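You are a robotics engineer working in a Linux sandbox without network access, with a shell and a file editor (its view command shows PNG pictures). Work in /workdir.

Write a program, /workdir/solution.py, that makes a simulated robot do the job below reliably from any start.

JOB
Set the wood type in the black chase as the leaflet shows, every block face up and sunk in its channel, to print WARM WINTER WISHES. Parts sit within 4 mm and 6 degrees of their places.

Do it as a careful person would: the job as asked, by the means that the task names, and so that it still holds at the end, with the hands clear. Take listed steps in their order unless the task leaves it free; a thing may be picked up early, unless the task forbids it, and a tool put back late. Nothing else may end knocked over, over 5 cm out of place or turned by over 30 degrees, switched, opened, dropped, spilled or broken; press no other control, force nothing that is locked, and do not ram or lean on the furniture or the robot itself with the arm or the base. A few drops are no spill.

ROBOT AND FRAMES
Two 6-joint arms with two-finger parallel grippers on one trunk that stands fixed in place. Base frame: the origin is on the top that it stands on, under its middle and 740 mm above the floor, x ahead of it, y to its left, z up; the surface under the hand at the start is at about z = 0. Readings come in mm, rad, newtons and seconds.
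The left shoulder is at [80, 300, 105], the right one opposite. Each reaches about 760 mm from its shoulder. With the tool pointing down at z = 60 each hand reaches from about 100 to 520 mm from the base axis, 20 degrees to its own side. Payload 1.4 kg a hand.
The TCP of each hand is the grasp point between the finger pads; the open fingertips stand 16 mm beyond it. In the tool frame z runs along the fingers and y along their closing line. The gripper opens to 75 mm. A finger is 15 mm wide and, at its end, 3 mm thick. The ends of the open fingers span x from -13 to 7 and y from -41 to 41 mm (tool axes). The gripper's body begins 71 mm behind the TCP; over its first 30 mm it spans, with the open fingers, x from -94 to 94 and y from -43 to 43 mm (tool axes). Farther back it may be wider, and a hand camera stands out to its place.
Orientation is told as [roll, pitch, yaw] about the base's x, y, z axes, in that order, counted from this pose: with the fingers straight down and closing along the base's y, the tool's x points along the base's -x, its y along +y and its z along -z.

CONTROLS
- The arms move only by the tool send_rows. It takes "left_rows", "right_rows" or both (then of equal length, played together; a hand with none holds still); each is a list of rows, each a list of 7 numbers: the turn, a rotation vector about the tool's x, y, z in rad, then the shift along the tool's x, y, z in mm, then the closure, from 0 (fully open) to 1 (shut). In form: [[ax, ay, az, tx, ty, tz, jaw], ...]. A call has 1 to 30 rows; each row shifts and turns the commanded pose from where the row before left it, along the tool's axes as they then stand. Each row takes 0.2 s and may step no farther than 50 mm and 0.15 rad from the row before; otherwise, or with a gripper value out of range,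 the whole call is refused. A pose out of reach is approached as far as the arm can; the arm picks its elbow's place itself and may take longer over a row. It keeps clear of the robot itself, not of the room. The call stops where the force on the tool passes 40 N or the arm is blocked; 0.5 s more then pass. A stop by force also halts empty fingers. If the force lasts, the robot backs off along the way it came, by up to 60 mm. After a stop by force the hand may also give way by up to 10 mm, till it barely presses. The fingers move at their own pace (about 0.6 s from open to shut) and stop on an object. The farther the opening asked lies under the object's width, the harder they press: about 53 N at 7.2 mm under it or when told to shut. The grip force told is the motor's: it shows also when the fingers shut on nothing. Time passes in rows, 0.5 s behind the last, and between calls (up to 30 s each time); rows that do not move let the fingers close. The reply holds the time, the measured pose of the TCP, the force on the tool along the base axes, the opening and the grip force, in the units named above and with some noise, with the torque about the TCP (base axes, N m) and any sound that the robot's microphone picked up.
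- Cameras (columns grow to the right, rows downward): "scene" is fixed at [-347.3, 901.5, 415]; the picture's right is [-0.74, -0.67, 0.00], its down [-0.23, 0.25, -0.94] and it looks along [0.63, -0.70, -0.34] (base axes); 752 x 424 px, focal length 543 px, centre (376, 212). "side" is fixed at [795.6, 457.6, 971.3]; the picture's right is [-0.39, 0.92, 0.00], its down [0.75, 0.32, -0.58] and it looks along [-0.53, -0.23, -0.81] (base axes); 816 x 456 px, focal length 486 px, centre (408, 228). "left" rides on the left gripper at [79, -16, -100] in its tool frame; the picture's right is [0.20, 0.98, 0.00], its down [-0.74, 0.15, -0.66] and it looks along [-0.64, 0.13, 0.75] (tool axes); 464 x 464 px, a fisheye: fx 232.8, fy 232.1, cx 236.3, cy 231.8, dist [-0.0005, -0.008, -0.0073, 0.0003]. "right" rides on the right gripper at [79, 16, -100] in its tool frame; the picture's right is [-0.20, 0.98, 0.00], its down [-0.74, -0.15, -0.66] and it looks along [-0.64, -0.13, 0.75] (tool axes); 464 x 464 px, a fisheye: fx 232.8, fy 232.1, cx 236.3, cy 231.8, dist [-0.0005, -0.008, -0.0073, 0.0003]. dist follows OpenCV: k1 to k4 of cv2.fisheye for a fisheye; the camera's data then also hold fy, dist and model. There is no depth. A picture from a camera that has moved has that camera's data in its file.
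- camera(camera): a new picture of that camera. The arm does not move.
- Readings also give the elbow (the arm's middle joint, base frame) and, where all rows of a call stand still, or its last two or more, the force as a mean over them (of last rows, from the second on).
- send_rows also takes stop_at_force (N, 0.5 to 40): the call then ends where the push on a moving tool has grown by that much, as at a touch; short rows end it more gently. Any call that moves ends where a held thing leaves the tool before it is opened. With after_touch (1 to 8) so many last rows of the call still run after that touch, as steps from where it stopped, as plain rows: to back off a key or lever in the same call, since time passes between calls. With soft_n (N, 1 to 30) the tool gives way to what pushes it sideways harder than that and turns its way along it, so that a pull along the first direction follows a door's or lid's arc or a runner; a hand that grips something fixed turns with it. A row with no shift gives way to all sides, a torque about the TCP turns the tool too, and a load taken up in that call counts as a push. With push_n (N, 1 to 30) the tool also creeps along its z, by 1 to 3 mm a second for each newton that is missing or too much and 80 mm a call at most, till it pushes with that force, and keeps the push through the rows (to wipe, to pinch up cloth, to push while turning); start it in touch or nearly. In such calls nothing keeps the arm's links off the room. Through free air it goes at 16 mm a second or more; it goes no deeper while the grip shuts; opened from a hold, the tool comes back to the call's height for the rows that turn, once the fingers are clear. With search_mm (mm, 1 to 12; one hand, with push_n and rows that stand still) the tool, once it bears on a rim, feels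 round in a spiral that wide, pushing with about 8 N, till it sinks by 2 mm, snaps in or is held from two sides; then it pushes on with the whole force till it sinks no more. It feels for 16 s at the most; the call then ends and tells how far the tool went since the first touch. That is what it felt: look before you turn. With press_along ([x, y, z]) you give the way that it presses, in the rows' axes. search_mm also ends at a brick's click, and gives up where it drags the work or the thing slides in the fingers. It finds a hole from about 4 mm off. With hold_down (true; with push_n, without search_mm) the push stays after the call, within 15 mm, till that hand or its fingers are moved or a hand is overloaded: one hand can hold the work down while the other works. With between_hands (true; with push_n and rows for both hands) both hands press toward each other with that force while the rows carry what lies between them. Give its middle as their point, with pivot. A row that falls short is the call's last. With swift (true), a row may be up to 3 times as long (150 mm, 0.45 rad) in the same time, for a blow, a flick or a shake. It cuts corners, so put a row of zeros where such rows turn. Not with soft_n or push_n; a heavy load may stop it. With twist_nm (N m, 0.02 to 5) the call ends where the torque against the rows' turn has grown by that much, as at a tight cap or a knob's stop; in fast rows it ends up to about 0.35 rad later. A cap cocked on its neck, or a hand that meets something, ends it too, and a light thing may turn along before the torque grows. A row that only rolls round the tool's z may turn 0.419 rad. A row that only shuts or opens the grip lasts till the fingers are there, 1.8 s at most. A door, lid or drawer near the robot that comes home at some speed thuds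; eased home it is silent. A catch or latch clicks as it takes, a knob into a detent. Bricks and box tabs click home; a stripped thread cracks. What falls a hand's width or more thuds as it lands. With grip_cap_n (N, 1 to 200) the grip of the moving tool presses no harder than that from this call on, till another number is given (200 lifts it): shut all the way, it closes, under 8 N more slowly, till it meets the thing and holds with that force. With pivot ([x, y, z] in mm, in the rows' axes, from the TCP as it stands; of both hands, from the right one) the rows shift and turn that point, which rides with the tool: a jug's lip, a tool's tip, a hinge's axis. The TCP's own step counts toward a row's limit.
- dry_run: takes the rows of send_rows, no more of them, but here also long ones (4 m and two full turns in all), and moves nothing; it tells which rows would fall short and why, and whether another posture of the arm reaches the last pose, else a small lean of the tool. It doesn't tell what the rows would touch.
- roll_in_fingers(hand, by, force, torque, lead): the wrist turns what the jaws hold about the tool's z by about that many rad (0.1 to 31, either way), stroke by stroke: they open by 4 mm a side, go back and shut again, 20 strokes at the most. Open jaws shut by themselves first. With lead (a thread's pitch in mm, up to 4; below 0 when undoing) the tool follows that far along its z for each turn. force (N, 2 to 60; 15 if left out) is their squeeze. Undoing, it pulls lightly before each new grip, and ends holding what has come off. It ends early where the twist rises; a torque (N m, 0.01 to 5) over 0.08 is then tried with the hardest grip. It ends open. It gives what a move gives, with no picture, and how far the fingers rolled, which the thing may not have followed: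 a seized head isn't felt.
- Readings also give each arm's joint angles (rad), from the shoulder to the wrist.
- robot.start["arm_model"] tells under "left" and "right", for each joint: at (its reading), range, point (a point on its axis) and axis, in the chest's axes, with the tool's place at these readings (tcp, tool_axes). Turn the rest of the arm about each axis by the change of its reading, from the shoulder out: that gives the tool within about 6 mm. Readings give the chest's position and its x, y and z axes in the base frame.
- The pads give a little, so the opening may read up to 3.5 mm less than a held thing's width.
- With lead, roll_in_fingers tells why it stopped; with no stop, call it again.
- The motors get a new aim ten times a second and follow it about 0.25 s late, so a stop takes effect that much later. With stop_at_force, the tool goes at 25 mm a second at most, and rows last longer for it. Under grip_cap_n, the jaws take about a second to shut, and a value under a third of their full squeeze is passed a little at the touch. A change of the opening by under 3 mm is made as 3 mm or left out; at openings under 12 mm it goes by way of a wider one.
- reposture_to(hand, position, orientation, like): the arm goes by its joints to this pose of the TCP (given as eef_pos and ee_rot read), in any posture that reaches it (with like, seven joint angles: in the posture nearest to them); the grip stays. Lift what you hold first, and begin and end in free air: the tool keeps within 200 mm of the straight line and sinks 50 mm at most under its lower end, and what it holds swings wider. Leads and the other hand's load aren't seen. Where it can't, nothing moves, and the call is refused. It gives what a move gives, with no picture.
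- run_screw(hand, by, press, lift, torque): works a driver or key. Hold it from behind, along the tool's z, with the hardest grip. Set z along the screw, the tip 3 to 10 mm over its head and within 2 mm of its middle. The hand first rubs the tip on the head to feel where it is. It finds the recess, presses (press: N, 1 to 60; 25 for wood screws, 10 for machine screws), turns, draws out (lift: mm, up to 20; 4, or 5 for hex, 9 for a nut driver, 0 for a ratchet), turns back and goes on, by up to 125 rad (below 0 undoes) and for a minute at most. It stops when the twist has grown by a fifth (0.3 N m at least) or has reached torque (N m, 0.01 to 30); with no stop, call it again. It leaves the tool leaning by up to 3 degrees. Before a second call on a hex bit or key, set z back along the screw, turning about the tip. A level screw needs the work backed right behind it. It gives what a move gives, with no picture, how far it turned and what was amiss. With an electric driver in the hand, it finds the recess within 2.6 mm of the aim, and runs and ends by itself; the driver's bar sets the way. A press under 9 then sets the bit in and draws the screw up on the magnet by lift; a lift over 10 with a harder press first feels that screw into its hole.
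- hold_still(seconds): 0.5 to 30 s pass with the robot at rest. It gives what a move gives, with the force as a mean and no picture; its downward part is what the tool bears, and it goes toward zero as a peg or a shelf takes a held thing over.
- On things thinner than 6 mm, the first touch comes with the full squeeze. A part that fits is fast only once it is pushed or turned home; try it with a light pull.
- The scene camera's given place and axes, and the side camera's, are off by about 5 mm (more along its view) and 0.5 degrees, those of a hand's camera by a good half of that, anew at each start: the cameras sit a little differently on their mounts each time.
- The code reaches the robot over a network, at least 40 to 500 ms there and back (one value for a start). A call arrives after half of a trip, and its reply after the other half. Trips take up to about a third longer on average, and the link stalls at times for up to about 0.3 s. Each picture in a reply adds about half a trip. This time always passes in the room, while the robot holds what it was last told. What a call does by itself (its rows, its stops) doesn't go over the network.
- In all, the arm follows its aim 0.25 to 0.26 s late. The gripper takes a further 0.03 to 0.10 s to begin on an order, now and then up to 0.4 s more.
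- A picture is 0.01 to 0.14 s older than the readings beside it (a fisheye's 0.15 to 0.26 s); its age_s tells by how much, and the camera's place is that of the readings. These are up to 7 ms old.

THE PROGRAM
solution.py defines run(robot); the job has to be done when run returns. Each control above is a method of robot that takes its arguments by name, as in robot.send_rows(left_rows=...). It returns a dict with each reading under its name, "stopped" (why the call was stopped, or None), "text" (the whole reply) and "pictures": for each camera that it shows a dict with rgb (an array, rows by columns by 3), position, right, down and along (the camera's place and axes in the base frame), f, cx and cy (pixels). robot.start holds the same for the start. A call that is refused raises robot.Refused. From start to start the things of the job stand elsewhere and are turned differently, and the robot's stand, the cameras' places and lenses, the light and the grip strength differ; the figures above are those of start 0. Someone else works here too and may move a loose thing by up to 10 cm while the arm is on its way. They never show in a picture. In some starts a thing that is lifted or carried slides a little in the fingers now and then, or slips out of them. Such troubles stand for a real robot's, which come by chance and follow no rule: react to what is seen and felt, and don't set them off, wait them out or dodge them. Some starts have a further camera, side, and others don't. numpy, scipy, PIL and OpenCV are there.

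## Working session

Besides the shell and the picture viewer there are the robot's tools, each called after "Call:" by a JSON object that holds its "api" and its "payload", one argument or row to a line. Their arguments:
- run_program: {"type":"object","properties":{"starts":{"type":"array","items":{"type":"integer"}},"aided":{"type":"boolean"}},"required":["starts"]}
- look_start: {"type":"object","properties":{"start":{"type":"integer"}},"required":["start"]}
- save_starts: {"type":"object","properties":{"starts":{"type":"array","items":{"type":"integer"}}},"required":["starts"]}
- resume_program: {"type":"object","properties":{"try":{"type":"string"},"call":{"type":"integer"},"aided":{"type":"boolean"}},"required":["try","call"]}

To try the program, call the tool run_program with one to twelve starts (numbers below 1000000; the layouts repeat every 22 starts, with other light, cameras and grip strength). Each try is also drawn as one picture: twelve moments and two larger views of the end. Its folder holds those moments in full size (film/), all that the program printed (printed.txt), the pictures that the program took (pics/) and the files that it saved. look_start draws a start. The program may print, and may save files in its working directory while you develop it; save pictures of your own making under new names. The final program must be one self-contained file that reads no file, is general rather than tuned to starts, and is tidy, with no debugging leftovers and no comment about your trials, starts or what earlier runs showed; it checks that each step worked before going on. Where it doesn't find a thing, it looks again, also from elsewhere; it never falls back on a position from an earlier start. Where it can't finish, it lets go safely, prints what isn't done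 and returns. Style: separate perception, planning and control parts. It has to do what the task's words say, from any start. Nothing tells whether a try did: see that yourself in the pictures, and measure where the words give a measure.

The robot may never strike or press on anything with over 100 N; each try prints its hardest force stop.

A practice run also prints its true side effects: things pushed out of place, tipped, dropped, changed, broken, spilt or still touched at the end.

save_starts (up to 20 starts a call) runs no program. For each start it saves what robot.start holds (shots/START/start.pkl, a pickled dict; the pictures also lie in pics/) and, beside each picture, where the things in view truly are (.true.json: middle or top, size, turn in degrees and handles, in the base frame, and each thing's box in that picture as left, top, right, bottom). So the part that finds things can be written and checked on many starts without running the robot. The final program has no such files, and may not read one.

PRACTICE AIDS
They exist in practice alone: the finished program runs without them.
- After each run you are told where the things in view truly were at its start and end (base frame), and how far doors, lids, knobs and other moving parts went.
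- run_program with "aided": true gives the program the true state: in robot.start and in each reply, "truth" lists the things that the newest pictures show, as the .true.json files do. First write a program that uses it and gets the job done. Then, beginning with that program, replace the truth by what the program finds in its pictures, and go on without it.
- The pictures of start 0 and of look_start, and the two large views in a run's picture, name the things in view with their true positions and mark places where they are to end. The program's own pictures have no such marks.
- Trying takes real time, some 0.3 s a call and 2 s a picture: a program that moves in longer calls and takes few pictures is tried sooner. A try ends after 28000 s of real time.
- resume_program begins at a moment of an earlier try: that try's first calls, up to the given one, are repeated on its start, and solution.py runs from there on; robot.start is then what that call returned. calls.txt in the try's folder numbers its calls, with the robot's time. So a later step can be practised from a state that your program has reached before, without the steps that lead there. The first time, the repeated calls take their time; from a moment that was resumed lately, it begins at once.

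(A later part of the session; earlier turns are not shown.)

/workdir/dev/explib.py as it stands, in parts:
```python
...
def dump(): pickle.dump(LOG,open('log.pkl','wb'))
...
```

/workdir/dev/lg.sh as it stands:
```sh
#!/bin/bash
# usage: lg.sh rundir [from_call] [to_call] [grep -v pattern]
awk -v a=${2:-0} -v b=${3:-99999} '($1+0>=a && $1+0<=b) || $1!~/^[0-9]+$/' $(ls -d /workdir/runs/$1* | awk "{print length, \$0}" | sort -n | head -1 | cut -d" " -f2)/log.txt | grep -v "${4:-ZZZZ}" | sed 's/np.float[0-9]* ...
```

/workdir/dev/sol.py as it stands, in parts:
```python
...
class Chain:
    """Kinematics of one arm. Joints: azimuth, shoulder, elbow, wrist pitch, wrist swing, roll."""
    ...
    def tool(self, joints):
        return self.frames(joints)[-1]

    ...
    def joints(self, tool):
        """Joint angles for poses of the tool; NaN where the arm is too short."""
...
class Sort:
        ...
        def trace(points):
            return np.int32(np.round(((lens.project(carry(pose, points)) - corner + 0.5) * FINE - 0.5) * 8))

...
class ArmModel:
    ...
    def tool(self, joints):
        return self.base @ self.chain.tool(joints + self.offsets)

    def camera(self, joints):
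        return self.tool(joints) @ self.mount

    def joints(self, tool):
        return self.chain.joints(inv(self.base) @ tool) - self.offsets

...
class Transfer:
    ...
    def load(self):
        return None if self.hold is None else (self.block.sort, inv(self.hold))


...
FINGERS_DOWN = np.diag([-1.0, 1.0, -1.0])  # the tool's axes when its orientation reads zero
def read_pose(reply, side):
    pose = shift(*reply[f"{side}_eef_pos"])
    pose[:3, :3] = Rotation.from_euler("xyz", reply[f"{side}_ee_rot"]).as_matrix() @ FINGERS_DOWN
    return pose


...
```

```bash
cd /workdir/dev; cat > a2.py <<'EOF'
import pickle,glob,numpy as np
np.set_printoptions(linewidth=200,suppress=True,precision=3)
rows=[]
for f in sorted(glob.glob('/workdir/runs/*/trace.pkl')):
    try: D=pickle.load(open(f,'rb'))
    except Exception as e: continue
    for d in D:
        if d[0]=='move' and len(d)>=8: rows.append((f.split('/')[-2],d[1],d[2],d[3],d[4],d[5],d[7]))
pickle.dump(rows,open('moves.pkl','wb'))
print(len(rows))
for r in rows:
    if r[3][3]>1.27 and not (r[6] and abs(r[4][3]-r[3][3])<0.03): print(r[0],r[1],r[2][0],r[3],((r[4]-r[3])*1e3).round(),r[6])
EOF
python3 a2.py | awk 'NR<140' | cut -c1-150; grep -n "class Chain" -A75 ../src/c_geometry.py
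```

```text
6198
009_start7 5 r [0.42  0.456 1.287 1.413 0.014 0.   ] [ 2.  7. -7.  4.  4.  1.] False
009_start7 15 l [-0.2    0.463  1.312  1.366  0.    -1.2  ] [-1.  6. -0.  3.  0.  4.] False
009_start7 25 l [ 1.8   -0.305  1.963  1.483  0.    -1.2  ] [ -1.  -5.  10.  -9. -16.   7.] False
009_start7 29 l [ 0.6    0.804  0.65   1.287  0.    -1.8  ] [  2.  -8.  20. -20.  13.  -3.] False
009_start7 31 l [-0.4    0.073  1.631  1.437 -0.    -1.8  ] [-5.  8. -7.  2. -3.  9.] False
009_start7 33 l [-1.    -0.305  1.963  1.483 -0.    -1.2  ] [-2.  1.  1. -3.  3.  2.] False
009_start7 37 l [-0.6    0.804  0.65   1.287  0.    -1.8  ] [  2.   1. -12.   3.   6.  -5.] False
009_start7 39 l [-0.6    0.463  1.312  1.366  0.    -1.8  ] [-1.  4.  3. -5.  2.  7.] False
009_start7 42 r [ 1.2    0.804  0.65   1.287 -0.    -1.2  ] [-1.  2.  7. -5. -1. -1.] False
009_start7 44 r [ 1.     0.804  0.65   1.287 -0.     0.6  ] [ -3. -10.   8.  -5.  -2.  -8.] False
009_start7 54 l [0.8   0.27  1.399 1.473 0.    1.8  ] [ 1.  4.  2. -2.  4.  1.] False
009_start7 60 l [ 1.    -0.305  1.963  1.483 -0.     1.8  ] [16. -1.  4. -6. -8. 19.] False
009_start7 64 l [1.    0.27  1.399 1.473 0.    1.8  ] [  0. -17.   5.  -5.   1.  -6.] False
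009_start7 70 l [ 0.2   -0.116  1.816  1.442  0.    -1.2  ] [ 1. -1.  4. -1. -4. -6.] False
009_start7 72 l [ 0.6    0.073  1.631  1.437  0.    -1.2  ] [-1. -1. 11. -1.  4. 10.] False
009_start7 78 l [ 1.4    0.27   1.399  1.473 -0.    -1.2  ] [-1. -8. -5. -1.  2. 12.] False
009_start7 81 r [ 0.6    0.804  0.65   1.287 -0.    -1.8  ] [ -2.  12. -24.   8.   3.  -1.] False
009_start7 83 r [ 1.2   -0.305  1.963  1.483  0.    -1.2  ] [-4. -2. -5.  1.  3.  2.] False
009_start7 116 l [-0.4   -0.116  1.816  1.442  0.    -1.2  ] [ 1.  5. -6. -2.  1. -0.] False
010_start1 3 r [0.45  0.454 1.289 1.421 0.013 0.   ] [-2. -4.  2. -1.  3. -4.] False
010_start1 13 r [ 1.     0.804  0.65   1.287  0.    -1.2  ] [  0. -16.  20. -12.  -4.   2.] False
010_start1 15 r [ 0.4    0.27   1.399  1.473 -0.    -1.2  ] [ 0.  1.  1.  8. -1.  1.] False
010_start1 17 r [-0.    -0.305  1.963  1.483  0.    -1.2  ] [-2. -4. -4.  2. -1. -1.] False
010_start1 28 l [-0.4    0.27   1.399  1.473 -0.    -1.8  ] [ 1. -1. -6.  7.  2. -2.] False
010_start1 30 l [-0.6    0.463  1.312  1.366  0.     0.6  ] [ 6. -1. -6.  2. -1.  2.] False
010_start1 32 l [ 0.6    0.27   1.399  1.473 -0.    -0.   ] [-3.  6.  3. -1.  0.  0.] False
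010_start1 34 l [ 1.4   -0.116  1.816  1.442 -0.    -0.6  ] [-2.  1.  5. -1. -1.  1.] False
010_start1 63 l [-0.548  0.669  1.16   1.282 -0.011  1.051] [-3. -2.  0. -0.  7. -5.] False
010_start1 71 l [-0.534  0.699  1.149  1.295 -0.034  1.066] [ 0.  5.  5. -0. -1.  2.] False
010_start1 121 r [ 0.816  0.933  0.681  1.423  0.127 -0.767] [ 0. -2. -4.  1.  1.  3.] False
010_start1 127 r [ 0.485  0.678  1.175  1.281  0.171 -1.491] [-1.  5. -1. -2. -0.  2.] False
010_start1 133 r [ 0.483  0.679  1.131  1.325  0.176 -1.505] [  1.   7. -15.   8.  -0.   2.] False
010_start1 134 r [ 0.816  0.933  0.681  1.423  0.127 -0.767] [ 0. -0. -2.  2.  1. -3.] False
010_start1 140 r [ 0.403  0.678  1.176  1.295 -0.128  1.557] [ 1. -0.  6. -8.  2. -2.] False
010_start12 3 r [0.45  0.452 1.288 1.424 0.008 0.   ] [ 0.  3. -4.  3.  4. -4.] False
010_start12 13 r [ 0.8    0.804  0.65   1.287 -0.     1.2  ] [ 3. -7.  4.  4. -5.  2.] False
010_start12 17 r [-1.2   -0.305  1.963  1.483 -0.     1.2  ] [ -3. -16.  10.  -4.   8.  -8.] False
010_start12 33 l [-0.6    0.463  1.312  1.366  0.    -1.2  ] [-4. -5.  3. -5.  5. -3.] False
010_start12 41 l [ 0.8   -0.305  1.963  1.483  0.     0.   ] [-9.  6. -3. -7. 16. -6.] False
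010_start12 45 l [ 0.2    0.804  0.65   1.287 -0.    -1.8  ] [ 5.  1. -8.  7.  4.  1.] False
010_start12 48 r [-1.    -0.116  1.816  1.442  0.     0.6  ] [ -0.   5.  16. -12.  -0.  -1.] False
010_start12 52 r [-1.2    0.27   1.399  1.473  0.     0.6  ] [-1. -7.  8. -7. -1. -2.] False
010_start12 57 r [-0.4    0.804  0.65   1.287 -0.    -1.8  ] [ 2. -5. -6.  7. -1. -6.] False
010_start12 59 r [ 1.4   -0.305  1.963  1.483  0.    -1.2  ] [-7.  4. -4. -0. 12. -4.] False
010_start12 63 r [-1.2   -0.305  1.963  1.483  0.    -1.2  ] [ -3. -10.  11.  -7.   3.   0.] False
010_start12 65 r [ 0.8    0.804  0.65   1.287  0.    -1.8  ] [  2.  -0.   6. -20.  -2.  -1.] False
010_start12 74 l [ 0.6   -0.305  1.963  1.483  0.    -1.2  ] [ 9. -0. -5.  4.  4. 11.] False
010_start12 81 l [ 0.4   -0.305  1.963  1.483  0.     1.2  ] [-2. -1.  2. -2.  5.  1.] False
010_start12 90 r [-0.8   -0.305  1.963  1.483  0.    -1.8  ] [ 12.  -5.  11. -12.  -3.  10.] False
010_start12 102 l [-0.685  0.846  0.824  1.328 -0.125  0.94 ] [-0.  1.  1.  3.  7.  2.] False
010_start12 114 r [-0.004  0.888  0.813  1.35  -0.142  0.684] [ 1. -2. -5.  6.  1. -1.] False
010_start12 116 r [-0.119  0.812  0.971  1.383 -0.046  0.565] [-0.  4. -5.  8. -3.  3.] False
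010_start12 119 r [-0.121  0.81   1.084  1.272 -0.046  0.562] [ 1. -0. -2.  1.  1. -1.] False
010_start12 121 r [-0.122  0.806  0.938  1.418 -0.042  0.559] [-0. -1. 13. -9. -1. -0.] False
010_start12 141 r [ 0.707  0.682  1.146  1.335 -0.037 -0.887] [  1.   7. -13.   6.   7.  -1.] False
010_start12 174 r [ 0.708  0.688  1.177  1.296 -0.036 -0.894] [ 1. -5. -1.  1.  3. -6.] False
010_start3 3 l [-0.45   0.439  1.333  1.374 -0.014  0.   ] [ 3.  9. -0.  1. -7.  2.] False
010_start3 5 l [-0.8    0.439  1.333  1.374 -0.014  0.   ] [  1.   9. -10.   5.  -7.  -3.] False
010_start3 7 l [-0.7    0.439  1.333  1.374 -0.014  0.7  ] [-1. -2.  8. -2.  3. -1.] False
010_start3 9 l [-0.6    0.439  1.333  1.374 -0.014 -0.7  ] [-1.  0.  0.  2. -4.  3.] False
010_start3 11 l [-0.1    0.439  1.333  1.374 -0.014  0.   ] [-4.  4. -4. -0.  8. -1.] False
010_start3 13 r [0.45  0.116 1.726 1.309 0.004 0.   ] [-6. -3.  2. -1.  6. -3.] False
010_start7 3 r [0.45  0.456 1.287 1.413 0.014 0.   ] [-1.  9. -4.  2.  3.  1.] False
010_start7 5 r [0.8   0.456 1.287 1.413 0.014 0.   ] [ 1.  9. -9.  7.  4. -0.] False
010_start7 7 r [ 0.7    0.456  1.287  1.413  0.014 -0.7  ] [ 3. -1.  8. -5.  1. -0.] False
010_start7 9 r [0.6   0.456 1.287 1.413 0.014 0.7  ] [-0. -6. -1.  2. -3.  3.] False
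010_start7 11 r [0.1   0.456 1.287 1.413 0.014 0.   ] [-3. -1.  3. -7. -0.  1.] False
010_start7 23 l [-0.2    0.463  1.312  1.366  0.    -1.2  ] [ -3.   2.   2.   7. -11.  -5.] False
010_start7 35 l [ 1.    -0.116  1.816  1.442 -0.    -0.6  ] [-5.  5. -1. -5.  1. -2.] False
010_start7 38 r [ 1.2    0.804  0.65   1.287 -0.    -1.2  ] [ 1.  3. 11. -1. -4.  1.] False
010_start7 40 r [1.    0.804 0.65  1.287 0.    0.6  ] [  3. -11.   6.  -4.   1.  -6.] False
010_start7 111 l [-0.544  0.916  0.761  1.376 -0.024  0.485] [  1.   0. -13.  14.   2.   2.] False
010_start7 118 l [-0.546  0.937  0.68   1.445 -0.026  0.484] [ -1.  -4.  16. -13.   1.   1.] False
010_start7 125 l [-0.545  0.922  0.751  1.381 -0.024  0.486] [ 4. -7.  3.  6. -2.  5.] False
011_start22 3 l [-0.45   0.435  1.375  1.334 -0.01   0.   ] [ 2.  9.  6. -1. -2.  1.] False
011_start22 6 l [-0.6    0.27   1.399  1.473  0.    -0.   ] [ 3.  2. -0. -8. -0.  3.] False
011_start22 8 l [-0.8   -0.116  1.816  1.442 -0.     1.8  ] [-0. -6. -4.  8.  4.  1.] False
011_start22 15 l [0.8   0.27  1.399 1.473 0.    0.6  ] [-3.  1. -3. -4.  0. 15.] False
011_start22 19 l [-1.4    0.804  0.65   1.287 -0.     1.8  ] [ -3.   6. -17.  28.   9.   3.] False
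011_start22 21 l [-1.     0.804  0.65   1.287  0.     1.8  ] [ -5. -32.  26. -25.   3.   1.] False
011_start22 23 l [-1.8   -0.305  1.963  1.483 -0.     1.2  ] [  3.  24.  17.  -5. -12.  -2.] False
011_start22 28 r [ 1.     0.804  0.65   1.287 -0.     1.2  ] [ 1.  5.  1.  5. -3. -3.] False
011_start22 32 r [ 1.     0.804  0.65   1.287 -0.    -0.   ] [  4.   6. -12.   8.  -3.   2.] False
011_start23 3 r [0.45  0.456 1.285 1.424 0.012 0.   ] [-3. -3.  3. -2.  4. -3.] False
011_start23 13 r [1.    0.804 0.65  1.287 0.    1.2  ] [  1.  12. -28.  10.   2.   6.] False
011_start23 17 r [-0.6   -0.305  1.963  1.483  0.     1.2  ] [-1. -1. -5. -5. -1. -1.] False
011_start23 21 r [ 0.8   -0.116  1.816  1.442 -0.     1.8  ] [ 1. -5.  6. -3. -0. -4.] False
011_start23 28 l [-0.4    0.27   1.399  1.473  0.    -1.8  ] [-5. -3. -2. -0. -1.  1.] False
011_start23 30 l [-0.6    0.463  1.312  1.366  0.     0.6  ] [-5. -1. -4. -5. -2. -4.] False
011_start23 32 l [0.4   0.073 1.631 1.437 0.    1.8  ] [ -3.   4.   5.  -3.  13. -10.] False
011_start23 57 l [-0.542  0.665  1.164  1.283 -0.013  1.057] [-1. -1. -7.  5.  5.  1.] False
011_start23 95 r [ 0.808  0.893  0.763  1.379  0.129 -0.774] [ -3. -16.  22. -14.   5.  -2.] False
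011_start23 109 r [ 0.773  0.812  0.9    1.284  0.212 -0.82 ] [-2.  4.  8. -4. -1. -0.] False
011_start23 212 r [0.344 0.681 1.196 1.271 0.024 1.504] [ 2.  1. -2.  1.  1. -1.] False
011_start23 217 r [0.351 0.668 1.173 1.305 0.024 1.508] [ 0.  9. -4.  3.  1. -0.] False
011_start23 254 l [ 0.301  0.725  1.117  1.275 -0.007  1.598] [ -3. -10.   2.  -1.   3.   6.] False
011_start23 260 l [ 0.305  0.714  1.091  1.308 -0.008  1.609] [ 0.  3. -4.  1. -0.  0.] False
011_start23 345 l [-0.859  0.962  0.716  1.408  0.134  1.76 ] [ -0. -29.  38. -16.   0.  -1.] False
011_start23 348 l [-0.859  0.95   0.848  1.287  0.133  1.769] [ -2. -11.  14.  -5.  -3.  -1.] False
011_start23 352 l [-0.859  0.98   0.644  1.452  0.13   1.762] [ -2. -17.  28. -11.  -0.   0.] False
011_start23 425 r [ 1.063  0.788  0.96   1.394  0.026 -0.523] [-1. -1. -1.  1.  7. -1.] False
011_start25 3 l [-0.45   0.439  1.332  1.375 -0.014  0.   ] [ 2.  9. -8.  1. -7.  1.] False
011_start25 5 l [-0.8    0.439  1.332  1.375 -0.014  0.   ] [-4.  6. -2.  3. -2. -2.] False
011_start25 7 l [-0.7    0.439  1.332  1.375 -0.014  0.7  ] [-2.  1.  7. -2.  1. -6.] False
011_start25 9 l [-0.6    0.439  1.332  1.375 -0.014 -0.7  ] [-0. -4. -0.  2.  0.  4.] False
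011_start25 11 l [-0.1    0.439  1.332  1.375 -0.014  0.   ] [-2.  8. -5. -7.  9. -1.] False
011_start25 13 r [0.45  0.116 1.725 1.31  0.005 0.   ] [ 1. -3. -0. -0.  7.  1.] False
011_start25 18 r [ 0.6    0.073  1.631  1.437 -0.    -1.8  ] [-2. 11.  0.  0. -1. -4.] False
011_start25 21 r [ 0.2    0.27   1.399  1.473 -0.     1.2  ] [ 4. -3. -2.  1. -4. -1.] False
011_start25 31 r [ 0.6    0.804  0.65   1.287 -0.     1.8  ] [-6. -6. -0.  1.  6. -3.] False
011_start25 33 r [-0.4    0.804  0.65   1.287 -0.     1.8  ] [ -1. -15.  22. -11.  -4.   2.] False
011_start25 35 r [-0.8    0.804  0.65   1.287  0.     1.8  ] [  1.  22. -33.  24.   5.  -3.] False
011_start25 37 r [-1.6   -0.305  1.963  1.483  0.     0.6  ] [-5.  3. -1. -7. -6.  5.] False
011_start25 42 l [-1.     0.804  0.65   1.287  0.    -0.6  ] [ 0.  3. -2. -2. -3.  5.] False
011_start25 49 l [-0.8   -0.305  1.963  1.483  0.     0.6  ] [  2.   0.  -2.  -0. -10.  -2.] False
011_start25 72 r [-0.553  0.956  0.626  1.29  -0.258  0.753] [ 0. -4. 12.  1. -1.  0.] False
011_start25 188 r [ 0.924  0.681  1.133  1.294 -0.017  0.945] [-0.  7.  0. -3.  1. -0.] False
011_start25 215 r [ 0.714  0.658  1.208  1.343 -0.133 -0.843] [134. -45. 135. -52.  -5.  27.] False
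011_start25 222 r [ 0.718  0.634  1.247  1.306 -0.133 -0.834] [133. -35. 110. -41.  -2.  39.] False
011_start25 224 r [ 0.687  0.758  1.12   1.406 -0.064 -0.864] [125. -48. 107. -35.  -5.  24.] True
011_start25 225 r [ 0.637  0.778  1.077  1.42  -0.062 -0.874] [129. -58. 129. -41.  -1.  25.] True
011_start25 226 r [ 0.605  0.793  1.043  1.43  -0.062 -0.88 ] [127. -64. 146. -49.   1.  24.] True
011_start25 229 r [ 0.717  0.622  1.271  1.282 -0.147 -0.824] [129. -29.  95. -34. -11.  21.] False
011_start26 3 l [-0.45   0.439  1.323  1.383 -0.011  0.   ] [ 2.  5. -8.  3. -3.  1.] False
011_start26 13 l [-1.     0.463  1.312  1.366 -0.     1.8  ] [-3.  2. -2.  2. -2. -5.] False
011_start26 15 l [-0.2    0.27   1.399  1.473  0.     1.2  ] [-2.  5. -2.  0.  7. -4.] False
011_start26 17 l [ 0.4   -0.305  1.963  1.483  0.     1.2  ] [ 0. -5.  3.  4. -3.  7.] False
011_start26 21 l [-0.8    0.804  0.65   1.287  0.    -1.8  ] [-5. -1. -8.  4. -4. -7.] False
011_start26 30 r [0.8   0.463 1.312 1.366 0.    1.8  ] [ 0. -7.  7. -4.  1.  4.] False
011_start26 34 r [-1.4   -0.305  1.963  1.483  0.     0.6  ] [-4. -2.  2. -1. -1. -9.] False
011_start26 40 r [ 0.8    0.804  0.65   1.287 -0.     1.8  ] [  1.  -7.  11. -16.  12.   9.] False
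011_start26 42 r [ 1.    -0.305  1.963  1.483 -0.     0.6  ] [ 0. -5.  3. -2. -3. -1.] False
011_start26 44 r [-1.     0.27   1.399  1.473 -0.     0.6  ] [  1.  -2.   1. -11.  -4.  -4.] False
011_start26 50 l [ 0.8   -0.305  1.963  1.483 -0.     0.   ] [-5. -5.  0. -6.  3. -3.] False
011_start26 60 l [ 1.2   -0.305  1.963  1.483 -0.    -0.6  ] [-5. 13. -4.  2. -5.  3.] False
011_start26 70 r [-1.    -0.305  1.963  1.483  0.    -1.8  ] [ 1. -5.  4. -1. -1. -1.] False
011_start26 82 l [-0.679  0.87   0.785  1.36  -0.12   0.918] [-0. -0. -4.  7.  5. -2.] False
011_start26 117 r [ 0.7    0.647  1.197  1.281  0.014 -0.9  ] [-4. -6.  6. -4. -1. -1.] False
99:class Chain:
100-    """Kinematics of one arm. Joints: azimuth, shoulder, elbow, wrist pitch, wrist swing, roll."""
101-
102-    UPPER, FORE, BEND, WRIST = 264.0, 252.2, 0.2402, 74.1
103-    SHOULDER_OUT = 20.0
104-    TOOL = shift(44.0, 0.0, 166.1)
105-    LOW = np.array([-2.58, -1.536, 0.035, -1.536, -1.536, -2.059])
106-    HIGH = np.array([2.58, 2.059, 3.054, 1.536, 1.536, 2.059])
107-    AXES = ((Z, 1), (Y, 1), (Y, 1), (Y, 1), (X, -1), (Z, 1))
108-
109-    def __init__(self, side):
110-        self.side = side
111-        self.root = np.array([60.0, 300.0 * side, 105.0])
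112-        self.links = [shift(*self.root), shift(self.SHOULDER_OUT), shift(z=self.UPPER),
113-                      shift(-self.FORE * np.sin(self.BEND), 0, self.FORE * np.cos(self.BEND)),
114-                      shift(z=self.WRIST), np.eye(4)]
115-
116-    def frames(self, joints):
117-        """The frame behind each joint, then the tool's."""
118-        frames = [np.eye(4)]
119-        for link, (axis, sign), angle in zip(self.links, self.AXES, np.moveaxis(joints, -1, 0)):
120-            frames.append(frames[-1] @ link @ turn(axis, sign * angle))
121-        return frames[1:] + [frames[-1] @ self.TOOL]
122-
123-    def tool(self, joints):
124-        return self.frames(joints)[-1]
125-
126-    def twists(self, joints):
127-        """Per joint (columns), the step of the base frame that a turn of it gives the tool."""
128-        axes = [(frame[:3, 3], sign * frame[:3, axis]) for frame, (axis, sign) in zip(self.frames(joints), self.AXES)]
129-        return np.array([np.r_[np.cross(point, axis), axis] for point, axis in axes]).T
130-
131-    def joints(self, tool):
132-        """Joint angles for poses of the tool; NaN where the arm is too short."""
133-        wrist = (tool @ inv(self.TOOL))[..., :3, 3] - self.root
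134-        azimuth = np.arctan2(wrist[..., 1], wrist[..., 0])
135-        local = turn(Z, -azimuth) @ tool
136-        swing = np.arcsin(np.clip(local[..., 1, 2], -1, 1))
137-        pitch = np.arctan2(local[..., 0, 2], local[..., 2, 2]) % (2 * np.pi)
138-        roll = heading(turn(X, swing) @ turn(Y, -pitch) @ local)
139-        out = np.hypot(wrist[..., 0], wrist[..., 1]) - self.SHOULDER_OUT - self.WRIST * np.sin(pitch)
140-        up = wrist[..., 2] - self.WRIST * np.cos(pitch)
141-        cosine = (out ** 2 + up ** 2 - self.UPPER ** 2 - self.FORE ** 2) / (2 * self.UPPER * self.FORE)
142-        elbow = np.where(np.abs(cosine) <= 1, np.arccos(np.clip(cosine, -1, 1)), np.nan)
143-        shoulder = np.arctan2(out, up) - np.arctan2(self.FORE * np.sin(elbow), self.UPPER + self.FORE * np.cos(elbow))
144-        elbow = elbow + self.BEND
145-        return np.stack([azimuth, shoulder, elbow, pitch - shoulder - elbow, swing, roll], -1)
146-
```

View /workdir/view/a.png

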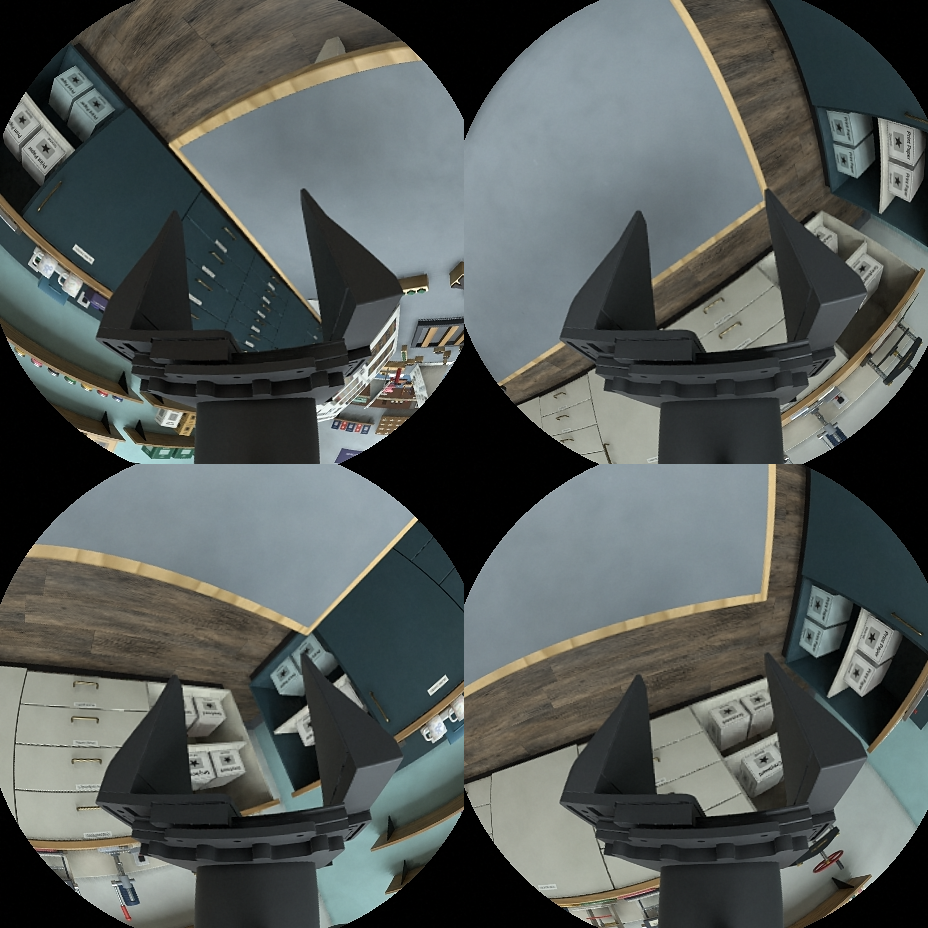

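```bash
cd /workdir/dev; cat > a2.py <<'EOF'
import pickle,glob,numpy as np
np.set_printoptions(linewidth=200,suppress=True,precision=2)
rows=pickle.load(open('moves.pkl','rb'))
for r in rows:
    e=(r[4]-r[3])*1e3
    if int(r[0][:3])>=12 and not r[6] and np.abs(e).max()>42: print(r[0],r[1],r[2][0],r[3],e.round())
print()
for r in rows:
    e=(r[4]-r[3])*1e3
    if int(r[0][:3])>=11 and not r[6] and r[3][2]<0.75 and r[3][3]>1.33: print(r[0],r[1],r[2][0],r[3],e.round())
EOF
python3 a2.py | cut -c1-120; W=250 ./lg.sh 023_start44 399 403; grep -n "401\|402" /workdir/runs/023_start44/calls.txt | cut -c1-300 | head
```

```text
017_start24 777 r [-0.6   0.8   0.65  1.29 -0.   -1.8 ] [  1.  21. -42.  27. -10.  -8.]
017_start28 592 l [ 0.53  1.05  0.71  1.19 -0.26 -1.83] [ -3.  12. -50.  17.  -5.   2.]
017_start31 301 r [ 1.5   0.21  1.87  1.04  0.04 -0.67] [-22. -53.  51. -48.  46. -24.]
017_start36 599 l [-0.8   0.8   0.65  1.29  0.   -1.8 ] [ -4. -27.  51. -23.   3.  -8.]
017_start37 104 l [-0.79  1.09  0.36  1.37 -0.25  0.74] [ -1. -19.  29. -45.  -1.   2.]
018_start50 689 l [ 0.6   0.8   0.65  1.29  0.   -1.8 ] [  4. -31.  58. -35.   4.  -1.]
018_start50 958 l [ 0.6   0.8   0.65  1.29  0.   -1.8 ] [ -2.  12. -44.  27.  -2.  -2.]
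018_start50 961 l [ 0.4   0.8   0.65  1.29  0.   -1.2 ] [ -4.   2. -44.  24.   8.  -4.]
018_start50 992 l [-1.    0.8   0.65  1.29 -0.   -1.8 ] [  0.  38. -80.  49.   9. -10.]
018_start53 94 r [ 0.82  0.96  0.66  1.41  0.16 -0.92] [ -0.  17. -43.  22.  -7.   2.]
018_start55 401 l [-1.47  0.37  1.77  0.95 -0.05  1.2 ] [ -2. -15. -29.  43.   0. -11.]
023_start44 60 r [0.2  0.8  0.65 1.29 0.   1.8 ] [ -2.  13. -43.  18.  -2.  -1.]
023_start44 309 l [ 0.58  1.07  0.58  1.42 -0.52 -1.47] [  -2.    6.    9. -103.    5.   -0.]
023_start44 401 l [-0.67  0.97  0.65  1.41 -0.02 -1.58] [ -0. -19.  45. -77.  -4.   4.]

011_start23 345 l [-0.86  0.96  0.72  1.41  0.13  1.76] [ -0. -29.  38. -16.   0.  -1.]
011_start23 352 l [-0.86  0.98  0.64  1.45  0.13  1.76] [ -2. -17.  28. -11.  -0.   0.]
011_start30 169 l [-0.37  1.03  0.5   1.36 -0.23  0.64] [ -2.  -9.  15. -10.  -0.  -1.]
017_start27 153 r [ 0.8   0.95  0.68  1.4   0.23 -0.76] [-3. -4. 13. -6.  1. -4.]
017_start27 531 r [ 1.13  0.91  0.72  1.44  0.02 -0.46] [-1. -1. -7.  1.  3.  1.]
017_start27 537 r [ 1.13  0.92  0.71  1.44  0.02 -0.46] [-0. -2.  2. -7. -2. -0.]
017_start27 543 r [ 1.13  0.93  0.69  1.45  0.02 -0.46] [ 2. -7.  2. 10.  2.  4.]
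017_start29 109 l [ 0.43  0.94  0.72  1.4  -0.03  0.51] [ -5. -10.  15.  -7.  -3.  -4.]
017_start29 117 l [ 0.43  0.96  0.64  1.46 -0.03  0.51] [-2.  3.  1.  0.  1. -0.]
017_start31 84 r [ 0.82  0.96  0.68  1.4   0.16 -0.92] [  1.   4. -14.   7.  -8.   4.]
017_start31 93 r [ 0.83  1.01  0.54  1.49  0.15 -0.92] [  1. -14.  28. -16.  -1.   1.]
017_start33 57 r [-0.42  0.93  0.71  1.43 -0.02  0.14] [-0.  4.  8. -8. -2.  2.]
017_start36 108 r [ 0.53  0.95  0.71  1.44 -0.18 -1.78] [-1.  3. -6. -3.  1. -2.]
017_start37 104 l [-0.79  1.09  0.36  1.37 -0.25  0.74] [ -1. -19.  29. -45.  -1.   2.]
017_start40 423 r [ 0.95  0.91  0.74  1.38  0.14 -0.64] [ -1. -16.  28. -17.   5.  -2.]
017_start40 703 r [ 1.08  0.92  0.73  1.39  0.11 -0.5 ] [  2. -13.  30. -12.   3.  -1.]
018_start53 94 r [ 0.82  0.96  0.66  1.41  0.16 -0.92] [ -0.  17. -43.  22.  -7.   2.]
018_start53 105 r [ 0.82  0.99  0.57  1.47  0.16 -0.92] [ 0. -8. 10. -8.  0. -1.]
018_start55 100 r [-0.41  0.93  0.71  1.41 -0.02  0.16] [ 1.  5. 10. -3.  0. -1.]
018_start62 341 r [ 0.95  0.92  0.71  1.4   0.14 -0.64] [ 1. -4.  1.  1. -3.  2.]
023_start44 293 l [ 0.58  1.06  0.66  1.37 -0.52 -1.46] [  2. -13.  22. -27.   2.  -1.]
023_start44 297 l [ 0.6   1.07  0.67  1.36 -0.51 -1.44] [ 1.  7. 18. -9.  0.  2.]
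023_start44 309 l [ 0.58  1.07  0.58  1.42 -0.52 -1.47] [  -2.    6.    9. -103.    5.   -0.]
023_start44 401 l [-0.67  0.97  0.65  1.41 -0.02 -1.58] [ -0. -19.  45. -77.  -4.   4.]
023_start44 406 l [-0.68  0.98  0.68  1.38 -0.02 -1.57] [  2.  14.  26. -34.  -3.   1.]
 399 775.7 study RMRS*WAITWIWH=SE=EN* missing doubt 296
 399 775.7 PLAN * of *WARM* ('left', 'set', (2.7), '(432.3 -23.0 11.5 | 0.0 0.0 -125.7)', '->', '(384.2 148.0 15.2 | 0.0 0.0 92.3)', 'grip', '(-1.0 0.0 15.0 | 180.0 0.0 0.0)')
 399 775.7 open 75.0 75.0
 401 808.2 mv l 7 [441. -29. 54.] err [ 8. -7. -1.9] [ 0 -19 45 -77 -4 4] F [-10.0, 7.1, -5.1] w 75.0 
 402 809.0 anchor left [ 2. -17. 16. -98. 5. -6.]
 403 809.0 sight * ((0.087), (1.0), '(4.4 0.9 2.6 | 0.8 0.6 -1.2)')
202:202 401.1 s send_rows
203:203 401.1 s camera
401:401 808.2 s send_rows
402:402 809.0 s reposture_to
```

```bash
cd /workdir/dev; cat > a2.py <<'EOF'
import pickle,glob,numpy as np
np.set_printoptions(linewidth=200,suppress=True,precision=2)
rows=pickle.load(open('moves.pkl','rb'))
for r in rows:
    e=(r[4]-r[3])*1e3
    if r[0]=='023_start44' and r[2]=='left' and r[3][3]>1.25: print(r[0],r[1],r[2][0],r[3],e.round(),r[6])
EOF
python3 a2.py | cut -c1-120; W=250 ./lg.sh 023_start44 291 318 "sight\|open"; grep -n "HAND_BALLS\|LINK_BALLS\|LEAFLET_\|FINGER_BALLS" -A2 ../src/b_glyphs_tail.py | cut -c1-200
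```

```text
023_start44 4 l [-0.45  0.44  1.38  1.33 -0.01  0.  ] [-1.  8. -6.  2. -3. -2.] False
023_start44 9 l [-0.2   0.27  1.4   1.47  0.   -0.6 ] [  1.   4.  -2. -12.   1.   3.] False
023_start44 15 l [-0.6   0.07  1.63  1.44  0.    1.8 ] [ 0.  1.  3.  7. -8. -4.] False
023_start44 28 l [ 1.4   0.27  1.4   1.47  0.   -0.6 ] [-4. -5. 11.  1. -2. -8.] False
023_start44 31 l [-0.6   0.8   0.65  1.29 -0.   -1.8 ] [  2.  -4. -11.   6.   7.  -3.] False
023_start44 34 l [-1.    0.8   0.65  1.29 -0.   -1.8 ] [ 2. 27. -3. -3. -1.  4.] False
023_start44 37 l [0.8  0.27 1.4  1.47 0.   0.6 ] [-4.  6. -2. -3. -2. -1.] False
023_start44 80 l [0.4  0.8  0.65 1.29 0.   1.8 ] [-0. -2. 18. -6.  3.  4.] False
023_start44 89 l [ 1.4  -0.3   1.96  1.48 -0.    1.2 ] [-3. -0.  0.  6. 20. -2.] False
023_start44 96 l [ 0.6   0.8   0.65  1.29 -0.   -1.8 ] [-2. -2. -5.  4.  5. -0.] False
023_start44 102 l [-1.   -0.3   1.96  1.48  0.   -0.6 ] [  3.  11. -12.   5.  -9.   3.] False
023_start44 128 l [ 0.4   0.8   0.65  1.29 -0.    1.8 ] [ -2. -12.  33. -19.   1.   5.] False
023_start44 131 l [ 0.8  -0.12  1.82  1.44  0.    1.2 ] [ -7.  -6.   7.   7.   2. -12.] False
023_start44 134 l [ 1.2  -0.12  1.82  1.44 -0.    1.8 ] [ -2.  23. -18.  -1.   3.  -3.] False
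023_start44 137 l [ 0.6   0.8   0.65  1.29  0.   -1.8 ] [ -1.  -9.  11. -21.  -7.   2.] False
023_start44 178 l [-0.6   0.46  1.31  1.37 -0.   -1.2 ] [  5.   8. -16.   8.   0.   3.] False
023_start44 202 l [ 0.6   0.8   0.65  1.29 -0.   -1.8 ] [ -6. -21.  41. -25.   3. -10.] False
023_start44 223 l [ 0.45  0.76  0.99  1.28 -0.02 -1.11] [ 1. -5. -2.  1.  1. -1.] False
023_start44 293 l [ 0.58  1.06  0.66  1.37 -0.52 -1.46] [  2. -13.  22. -27.   2.  -1.] False
023_start44 297 l [ 0.6   1.07  0.67  1.36 -0.51 -1.44] [ 1.  7. 18. -9.  0.  2.] False
023_start44 300 l [ 0.6   1.06  0.66  1.36 -0.51 -1.44] [ 1. -0. -3. -8.  1. -6.] True
023_start44 302 l [ 0.6   1.06  0.67  1.36 -0.51 -1.44] [-2. -7. 14. -4. -0.  2.] True
023_start44 304 l [ 0.58  1.04  0.79  1.25 -0.52 -1.46] [1. 4. 6. 1. 0. 2.] False
023_start44 309 l [ 0.58  1.07  0.58  1.42 -0.52 -1.47] [  -2.    6.    9. -103.    5.   -0.] False
023_start44 311 l [ 1.52  0.45  1.68  1.4  -0.03 -0.02] [ 2. -5.  6. -9. -3.  3.] False
023_start44 317 l [ 1.52  0.47  1.69  1.35 -0.03 -0.02] [-3.  4. -0.  1. -1. -4.] True
023_start44 401 l [-0.67  0.97  0.65  1.41 -0.02 -1.58] [ -0. -19.  45. -77.  -4.   4.] False
023_start44 406 l [-0.68  0.98  0.68  1.38 -0.02 -1.57] [  2.  14.  26. -34.  -3.   1.] False
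023_start44 408 l [-0.68  0.97  0.67  1.39 -0.02 -1.57] [ -0.   7. -16. -54.  -2.   4.] True
023_start44 410 l [-0.68  0.97  0.67  1.41 -0.02 -1.57] [  2.  -3.  -1. -73.  -1.  -3.] True
023_start44 412 l [-0.68  0.97  0.68  1.43 -0.02 -1.57] [ -1.   9.  29. -75.  -4.   4.] True
023_start44 414 l [-0.68  0.97  0.67  1.44 -0.02 -1.57] [  -1.  -10.  -14. -109.   -3.    1.] True
 291 589.4 chase ((0.0), (0.7), '(0.5 -0.4 0.4 | -0.2 0.3 -0.1)')
 291 589.4 SET far border (-1.9 0.0 0.0 | 0.0 0.0 -0.0)
 291 589.4 PLAN near border ('left', 'regrip', (9.6), '(524.8 503.2 11.5 | 0.0 0.0 -60.2)', '->', '(74.6 547.4 11.5 | 0.0 0.0 -90.0)', 'grip', '(18.8 0.0 13.5 | 180.0 -28.6 0.0)')
 293 595.7 mv l 16 [535. 489. 55.] err [1.1 2.4 0.1] [ 2 -13 22 -27 2 -1] F [-9.4, -6.4, -1.5] w 74.8 
 297 599.0 mv l 3 [529. 492. 39.] err [-1.7 -0.8 -7.8] [ 1 7 18 -9 0 2] F [-10.6, -8.9, -2.6] w 34.8 
 300 601.5 mv l 1 [533. 495. 50.] err [1.7 2.2 0.7] [ 1 0 -3 -8 1 -6] F [6.8, 4.0, -0.5] w 34.8 T
 302 603.2 mv l 1 [529. 490. 48.] err [-0.8 -1.7 -0. ] [-2 -7 14 -4 0 2] F [7.1, 5.6, -0.2] w 34.8 T
 304 604.8 mv l 4 [534. 484. 26.] err [-1.5 -0.4 -3. ] [1 4 6 1 0 2] F [6.8, 5.5, 1.2] w 34.8 
 306 606.7 mv l 1 [536. 484. 31.] err [0. 0.2 0.9] [ 0 -4 4 -2 1 -5] F [-1.2, -0.7, -1.6] w 34.8 T
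 309 609.8 mv l 6 [552. 495. 62.] err [15.7 10.4 -6. ] [ -2 6 9 -103 5 0] F [-4.5, -2.8, -3.8] w 16.0 
 311 616.2 mv l 22 [ 75. 529. 67.] err [-0. 0.3 -0.8] [ 2 -5 6 -9 -3 3] F [0.8, -3.8, -0.9] w 16.0 
 312 616.2 held = True (-0.8 -0.2 0.6 | 0.0 -1.6 -0.2) nominal (-0.5 -0.2 -1.9 | 0.0 -1.6 -0.2)
 314 619.3 mv l 6 [ 74. 526. 30.] err [-1.1 -1.9 0.6] [ 4 -3 5 3 2 0] F [-0.2, 0.1, 1.6] w 16.0 
 315 620.5 mv l 2 [ 75. 526. 27.] err [ 0.2 -1.5 0.7] [ 1 -4 5 2 -3 -1] F [-0.5, 0.2, 1.9] w 16.0 T
 317 623.2 mv l 5 [ 76. 535. 54.] err [ 1.1 -0.3 -0.7] [-3 4 0 1 -1 -4] F [-0.3, -0.6, -2.4] w 29.0 T
 318 624.6 PLAN near border ('left', 'set', (0.0), '(74.8 545.8 11.5 | 0.0 0.0 -89.8)', '->', '(222.8 228.4 15.2 | 0.0 0.0 92.4)', 'grip', '(-1.0 0.0 15.0 | 180.0 0.0 0.0)')
5:LEAFLET_HALF_WIDTH, LEAFLET_LENGTH, LEAFLET_LEAN, LEAFLET_FOOTING = 210.0, 305.0, 0.51, 190.0
6-
7-# The bench in the chase's frame: the stretch that belongs to this job, and what stands at the next workplace.
--
27:LINK_BALLS = {1: [(0, 0, z, 42) for z in (0, 53, 106, 159, 212, 264)],
28-              2: [(-60, 0, z, 42) for z in (40, 90, 140, 190)] + [(-60, 0, 245, 47)],
29-              4: [(0, 0, -35, 38), (0, 0, 0, 36), (0, 0, 40, 36), (-52, 0, 0, 38), (-80, 0, 0, 40)]}
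30:HAND_BALLS = ([(x, y, -82, 21) for x in (-76, -44, -12) for y in (-27, 0, 27)]
31-              + [(87, -17, -109, 22), (52, -10, -118, 16), (15, -4, -127, 18)])
32:FINGER_BALLS = [(3, 0, 11, 5), (-2, 1, -6, 10), (-4, 5, -27, 13), (-24, 2, -26, 10), (-4, 12, -52, 17), (-32, 8, -50, 16),
33-                (-58, 5, -55, 13), (-82, 3, -59, 11)]
```

```bash
cd /workdir/dev; cat > x7.py <<'EOF'


def run(robot):
    np.set_printoptions(linewidth=200, suppress=True, precision=3)
    rd = robot.camera(camera="left"); st = dict(robot.start); st["pictures"] = {"left": rd["pictures"]["left"]}
    robot.camera(camera="scene")
    ch = Chain(1)
    def go(q):
        pose = ch.tool(np.array(q)); a = Rotation.from_matrix(pose[:3, :3] @ FINGERS_DOWN).as_euler("xyz")
        try: r = robot.reposture_to(hand="left", position=pose[:3, 3].tolist(), orientation=a.tolist())
        except robot.Refused as e: print("refused", e); return
        r = robot.hold_still(seconds=0.5)
        print(np.array(q), ((ch.joints(read_pose(r, "left")) - q) * 1e3).round(), r["left_force"], r["left_ft_torque"], r["left_joint angles"])
    q = np.array([-0.669, 0.985, 0.635, 1.426, -0.032, -1.572])
    go(q)
    for d in ((0,-.1,0,0,0,0), (0,-.1,0,0.08,0,0), (0,-.1,0,0,0,.3), (0,-.1,0,0,0,0), (0,-.1,0,0,0,-.3), (0,-.1,0,0,0,0), (-.15,-.1,0,0,0,0), (-.15,0,0,0,0,0), (-.15,-.2,0.2,0,0,0), (-.15,-.5,0.5,0,0,0), (-.15,-.5,0.5,0.08,0,0),(-.15,-.5,0.5,0.08,0,0.15),(-.15,-.5,0.5,0.08,0,0.3),(-.15,-.5,0.5,0.08,0,-0.15)):
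        go(q + d)
EOF
cat sol.py x7.py > ../solution.py
```

```text
(no output)
```

Call:
{"api": "resume_program", "payload": {
  "try": "023_start44",
  "call": 402,
  "aided": true
}}

```text
start 44: the program ran to its end; ended at 838 s after 32 calls; force stops 0; side effects: none; picture: runs/024_start44/film.png
truly, at the start (base frame, mm): diamond border block middle [473.0, 450.0, 12.0], turned 95.0 degrees; diamond border block middle [554.0, -57.0, 12.0], turned -165.0 degrees; star block middle [79.0, 70.0, 12.0], turned 171.0 degrees; letter w block middle [216.0, -87.0, 12.0], turned 107.0 degrees; letter a block middle [159.0, -198.0, 12.0], turned 152.0 degrees; letter r block middle [353.0, 381.0, 12.0], turned -140.0 degrees; letter m block middle [155.0, 391.0, 12.0], turned 106.0 degrees; star block middle [301.0, 32.0, 12.0], turned 167.0 degrees; letter w block middle [437.0, 632.0, 12.0], turned 71.0 degrees; letter i block middle [156.0, 11.0, 12.0], turned 41.0 degrees; letter n block middle [404.0, -95.0, 12.0], turned -114.0 degrees; letter t block middle [134.0, -107.0, 12.0], turned 67.0 degrees; letter e block middle [262.0, 366.0, 12.0], turned -81.0 degrees; letter r block middle [299.0, 481.0, 12.0], turned 14.0 degrees; letter w block middle [188.0, 458.0, 12.0], turned 35.0 degrees; letter i block middle [269.0, 635.0, 12.0], turned 7.0 degrees
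truly, at the end (base frame, mm): diamond border block middle [233.0, 220.0, 15.0], turned -90.0 degrees; diamond border block middle [437.0, 220.0, 15.0], turned 90.0 degrees; star block middle [79.0, 70.0, 12.0], turned 171.0 degrees; letter w block middle [216.0, -87.0, 12.0], turned 107.0 degrees; letter a block middle [159.0, -198.0, 12.0], turned 152.0 degrees; letter r block middle [353.0, 381.0, 12.0], turned -140.0 degrees; letter m block middle [155.0, 391.0, 12.0], turned 106.0 degrees; star block middle [433.0, -38.0, 12.0], turned 52.0 degrees; letter w block middle [437.0, 632.0, 12.0], turned 71.0 degrees; letter i block middle [156.0, 11.0, 12.0], turned 41.0 degrees; letter n block middle [364.0, -77.0, 12.0], turned -61.0 degrees; letter t block middle [134.0, -107.0, 12.0], turned 67.0 degrees; letter e block middle [262.0, 366.0, 12.0], turned -81.0 degrees; letter r block middle [299.0, 481.0, 12.0], turned 14.0 degrees; letter w block middle [188.0, 458.0, 12.0], turned 35.0 degrees; letter i block middle [269.0, 635.0, 12.0], turned 7.0 degrees
[-0.669  0.985  0.635  1.426 -0.032 -1.572] [  2. -16.   7. -99.   5.  -4.] [-7.2, 6.4, -4.0] [-0.32, -0.47, 0.02] [0.667, 0.969, 0.0, 0.642, 1.328, 1.543, 1.578]
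[-0.669  0.885  0.635  1.426 -0.032 -1.572] [  2.  13.   8. -81.   7.  -6.] [0.8, -1.3, -1.4] [-0.25, -0.35, 0.01] [0.667, 0.899, 0.0, 0.641, 1.346, 1.545, 1.578]
[-0.669  0.885  0.635  1.506 -0.032 -1.572] [   2.   12.    5. -156.    4.   -4.] [4.2, -3.7, -1.3] [-0.48, -0.64, 0.01] [0.667, 0.897, 0.0, 0.637, 1.353, 1.543, 1.578]
[-0.669  0.885  0.635  1.426 -0.032 -1.272] [  2.  12. -14. -78.   4.  -8.] [2.4, -3.0, 0.6] [-0.28, -0.36, 0.06] [0.667, 0.894, 0.0, 0.627, 1.346, 1.543, 1.281]
[-0.669  0.885  0.635  1.426 -0.032 -1.572] [  1.   6.   2. -84.   5.   9.] [-4.2, 3.2, -4.4] [-0.31, -0.43, -0.06] [0.668, 0.892, 0.0, 0.637, 1.342, 1.543, 1.562]
[-0.669  0.885  0.635  1.426 -0.032 -1.872] [  1.  16.  -0. -74.   4.   6.] [3.1, -1.8, -1.6] [-0.21, -0.32, -0.01] [0.668, 0.897, 0.0, 0.642, 1.347, 1.543, 1.866]
[-0.669  0.885  0.635  1.426 -0.032 -1.572] [  0.  11.  -9. -79.   4. -12.] [3.2, -2.6, 0.0] [-0.27, -0.31, 0.04] [0.668, 0.894, 0.0, 0.628, 1.346, 1.543, 1.585]
[-0.819  0.885  0.635  1.426 -0.032 -1.572] [ -4.  15.  -0. -68.   3.  -8.] [1.7, -2.0, -1.0] [-0.27, -0.27, 0.07] [0.824, 0.902, 0.0, 0.63, 1.361, 1.543, 1.581]
[-0.819  0.985  0.635  1.426 -0.032 -1.572] [ -4. -18.   5. -76.   2.  -5.] [-4.0, 3.9, -1.2] [-0.32, -0.3, 0.01] [0.822, 0.967, 0.0, 0.641, 1.351, 1.539, 1.576]
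[-0.819  0.785  0.835  1.426 -0.032 -1.572] [ -5.  12. -13. -24.   1.  -6.] [5.4, -5.7, 2.8] [-0.12, -0.08, -0.01] [0.824, 0.796, 0.0, 0.824, 1.401, 1.539, 1.578]
[-0.819  0.485  1.135  1.426 -0.032 -1.572] [ -5.   2.  -7.  11.   2. -11.] [2.7, -3.0, 2.3] [0.07, 0.08, 0.04] [0.824, 0.487, 0.0, 1.127, 1.438, 1.539, 1.581]
[-0.819  0.485  1.135  1.506 -0.032 -1.572] [ -3.   4.  -8. -58.  -3.  -3.] [1.1, -3.3, 0.2] [-0.24, -0.24, 0.06] [0.822, 0.487, 0.0, 1.129, 1.447, 1.536, 1.576]
[-0.819  0.485  1.135  1.506 -0.032 -1.422] [ -3.   3.  -6. -58.  -2. -10.] [-0.8, 0.2, -2.0] [-0.26, -0.25, 0.02] [0.822, 0.487, 0.0, 1.131, 1.447, 1.536, 1.431]
[-0.819  0.485  1.135  1.506 -0.032 -1.272] [ -3.   2.  -4. -59.  -3.  -8.] [-0.9, -0.5, -1.9] [-0.24, -0.23, 0.06] [0.822, 0.487, 0.0, 1.131, 1.447, 1.536, 1.279]
[-0.819  0.485  1.135  1.506 -0.032 -1.722] [ -3.   4.  -4. -56.  -1.  10.] [0.4, -0.6, -1.0] [-0.24, -0.26, -0.04] [0.82, 0.487, 0.0, 1.134, 1.447, 1.536, 1.712]
```

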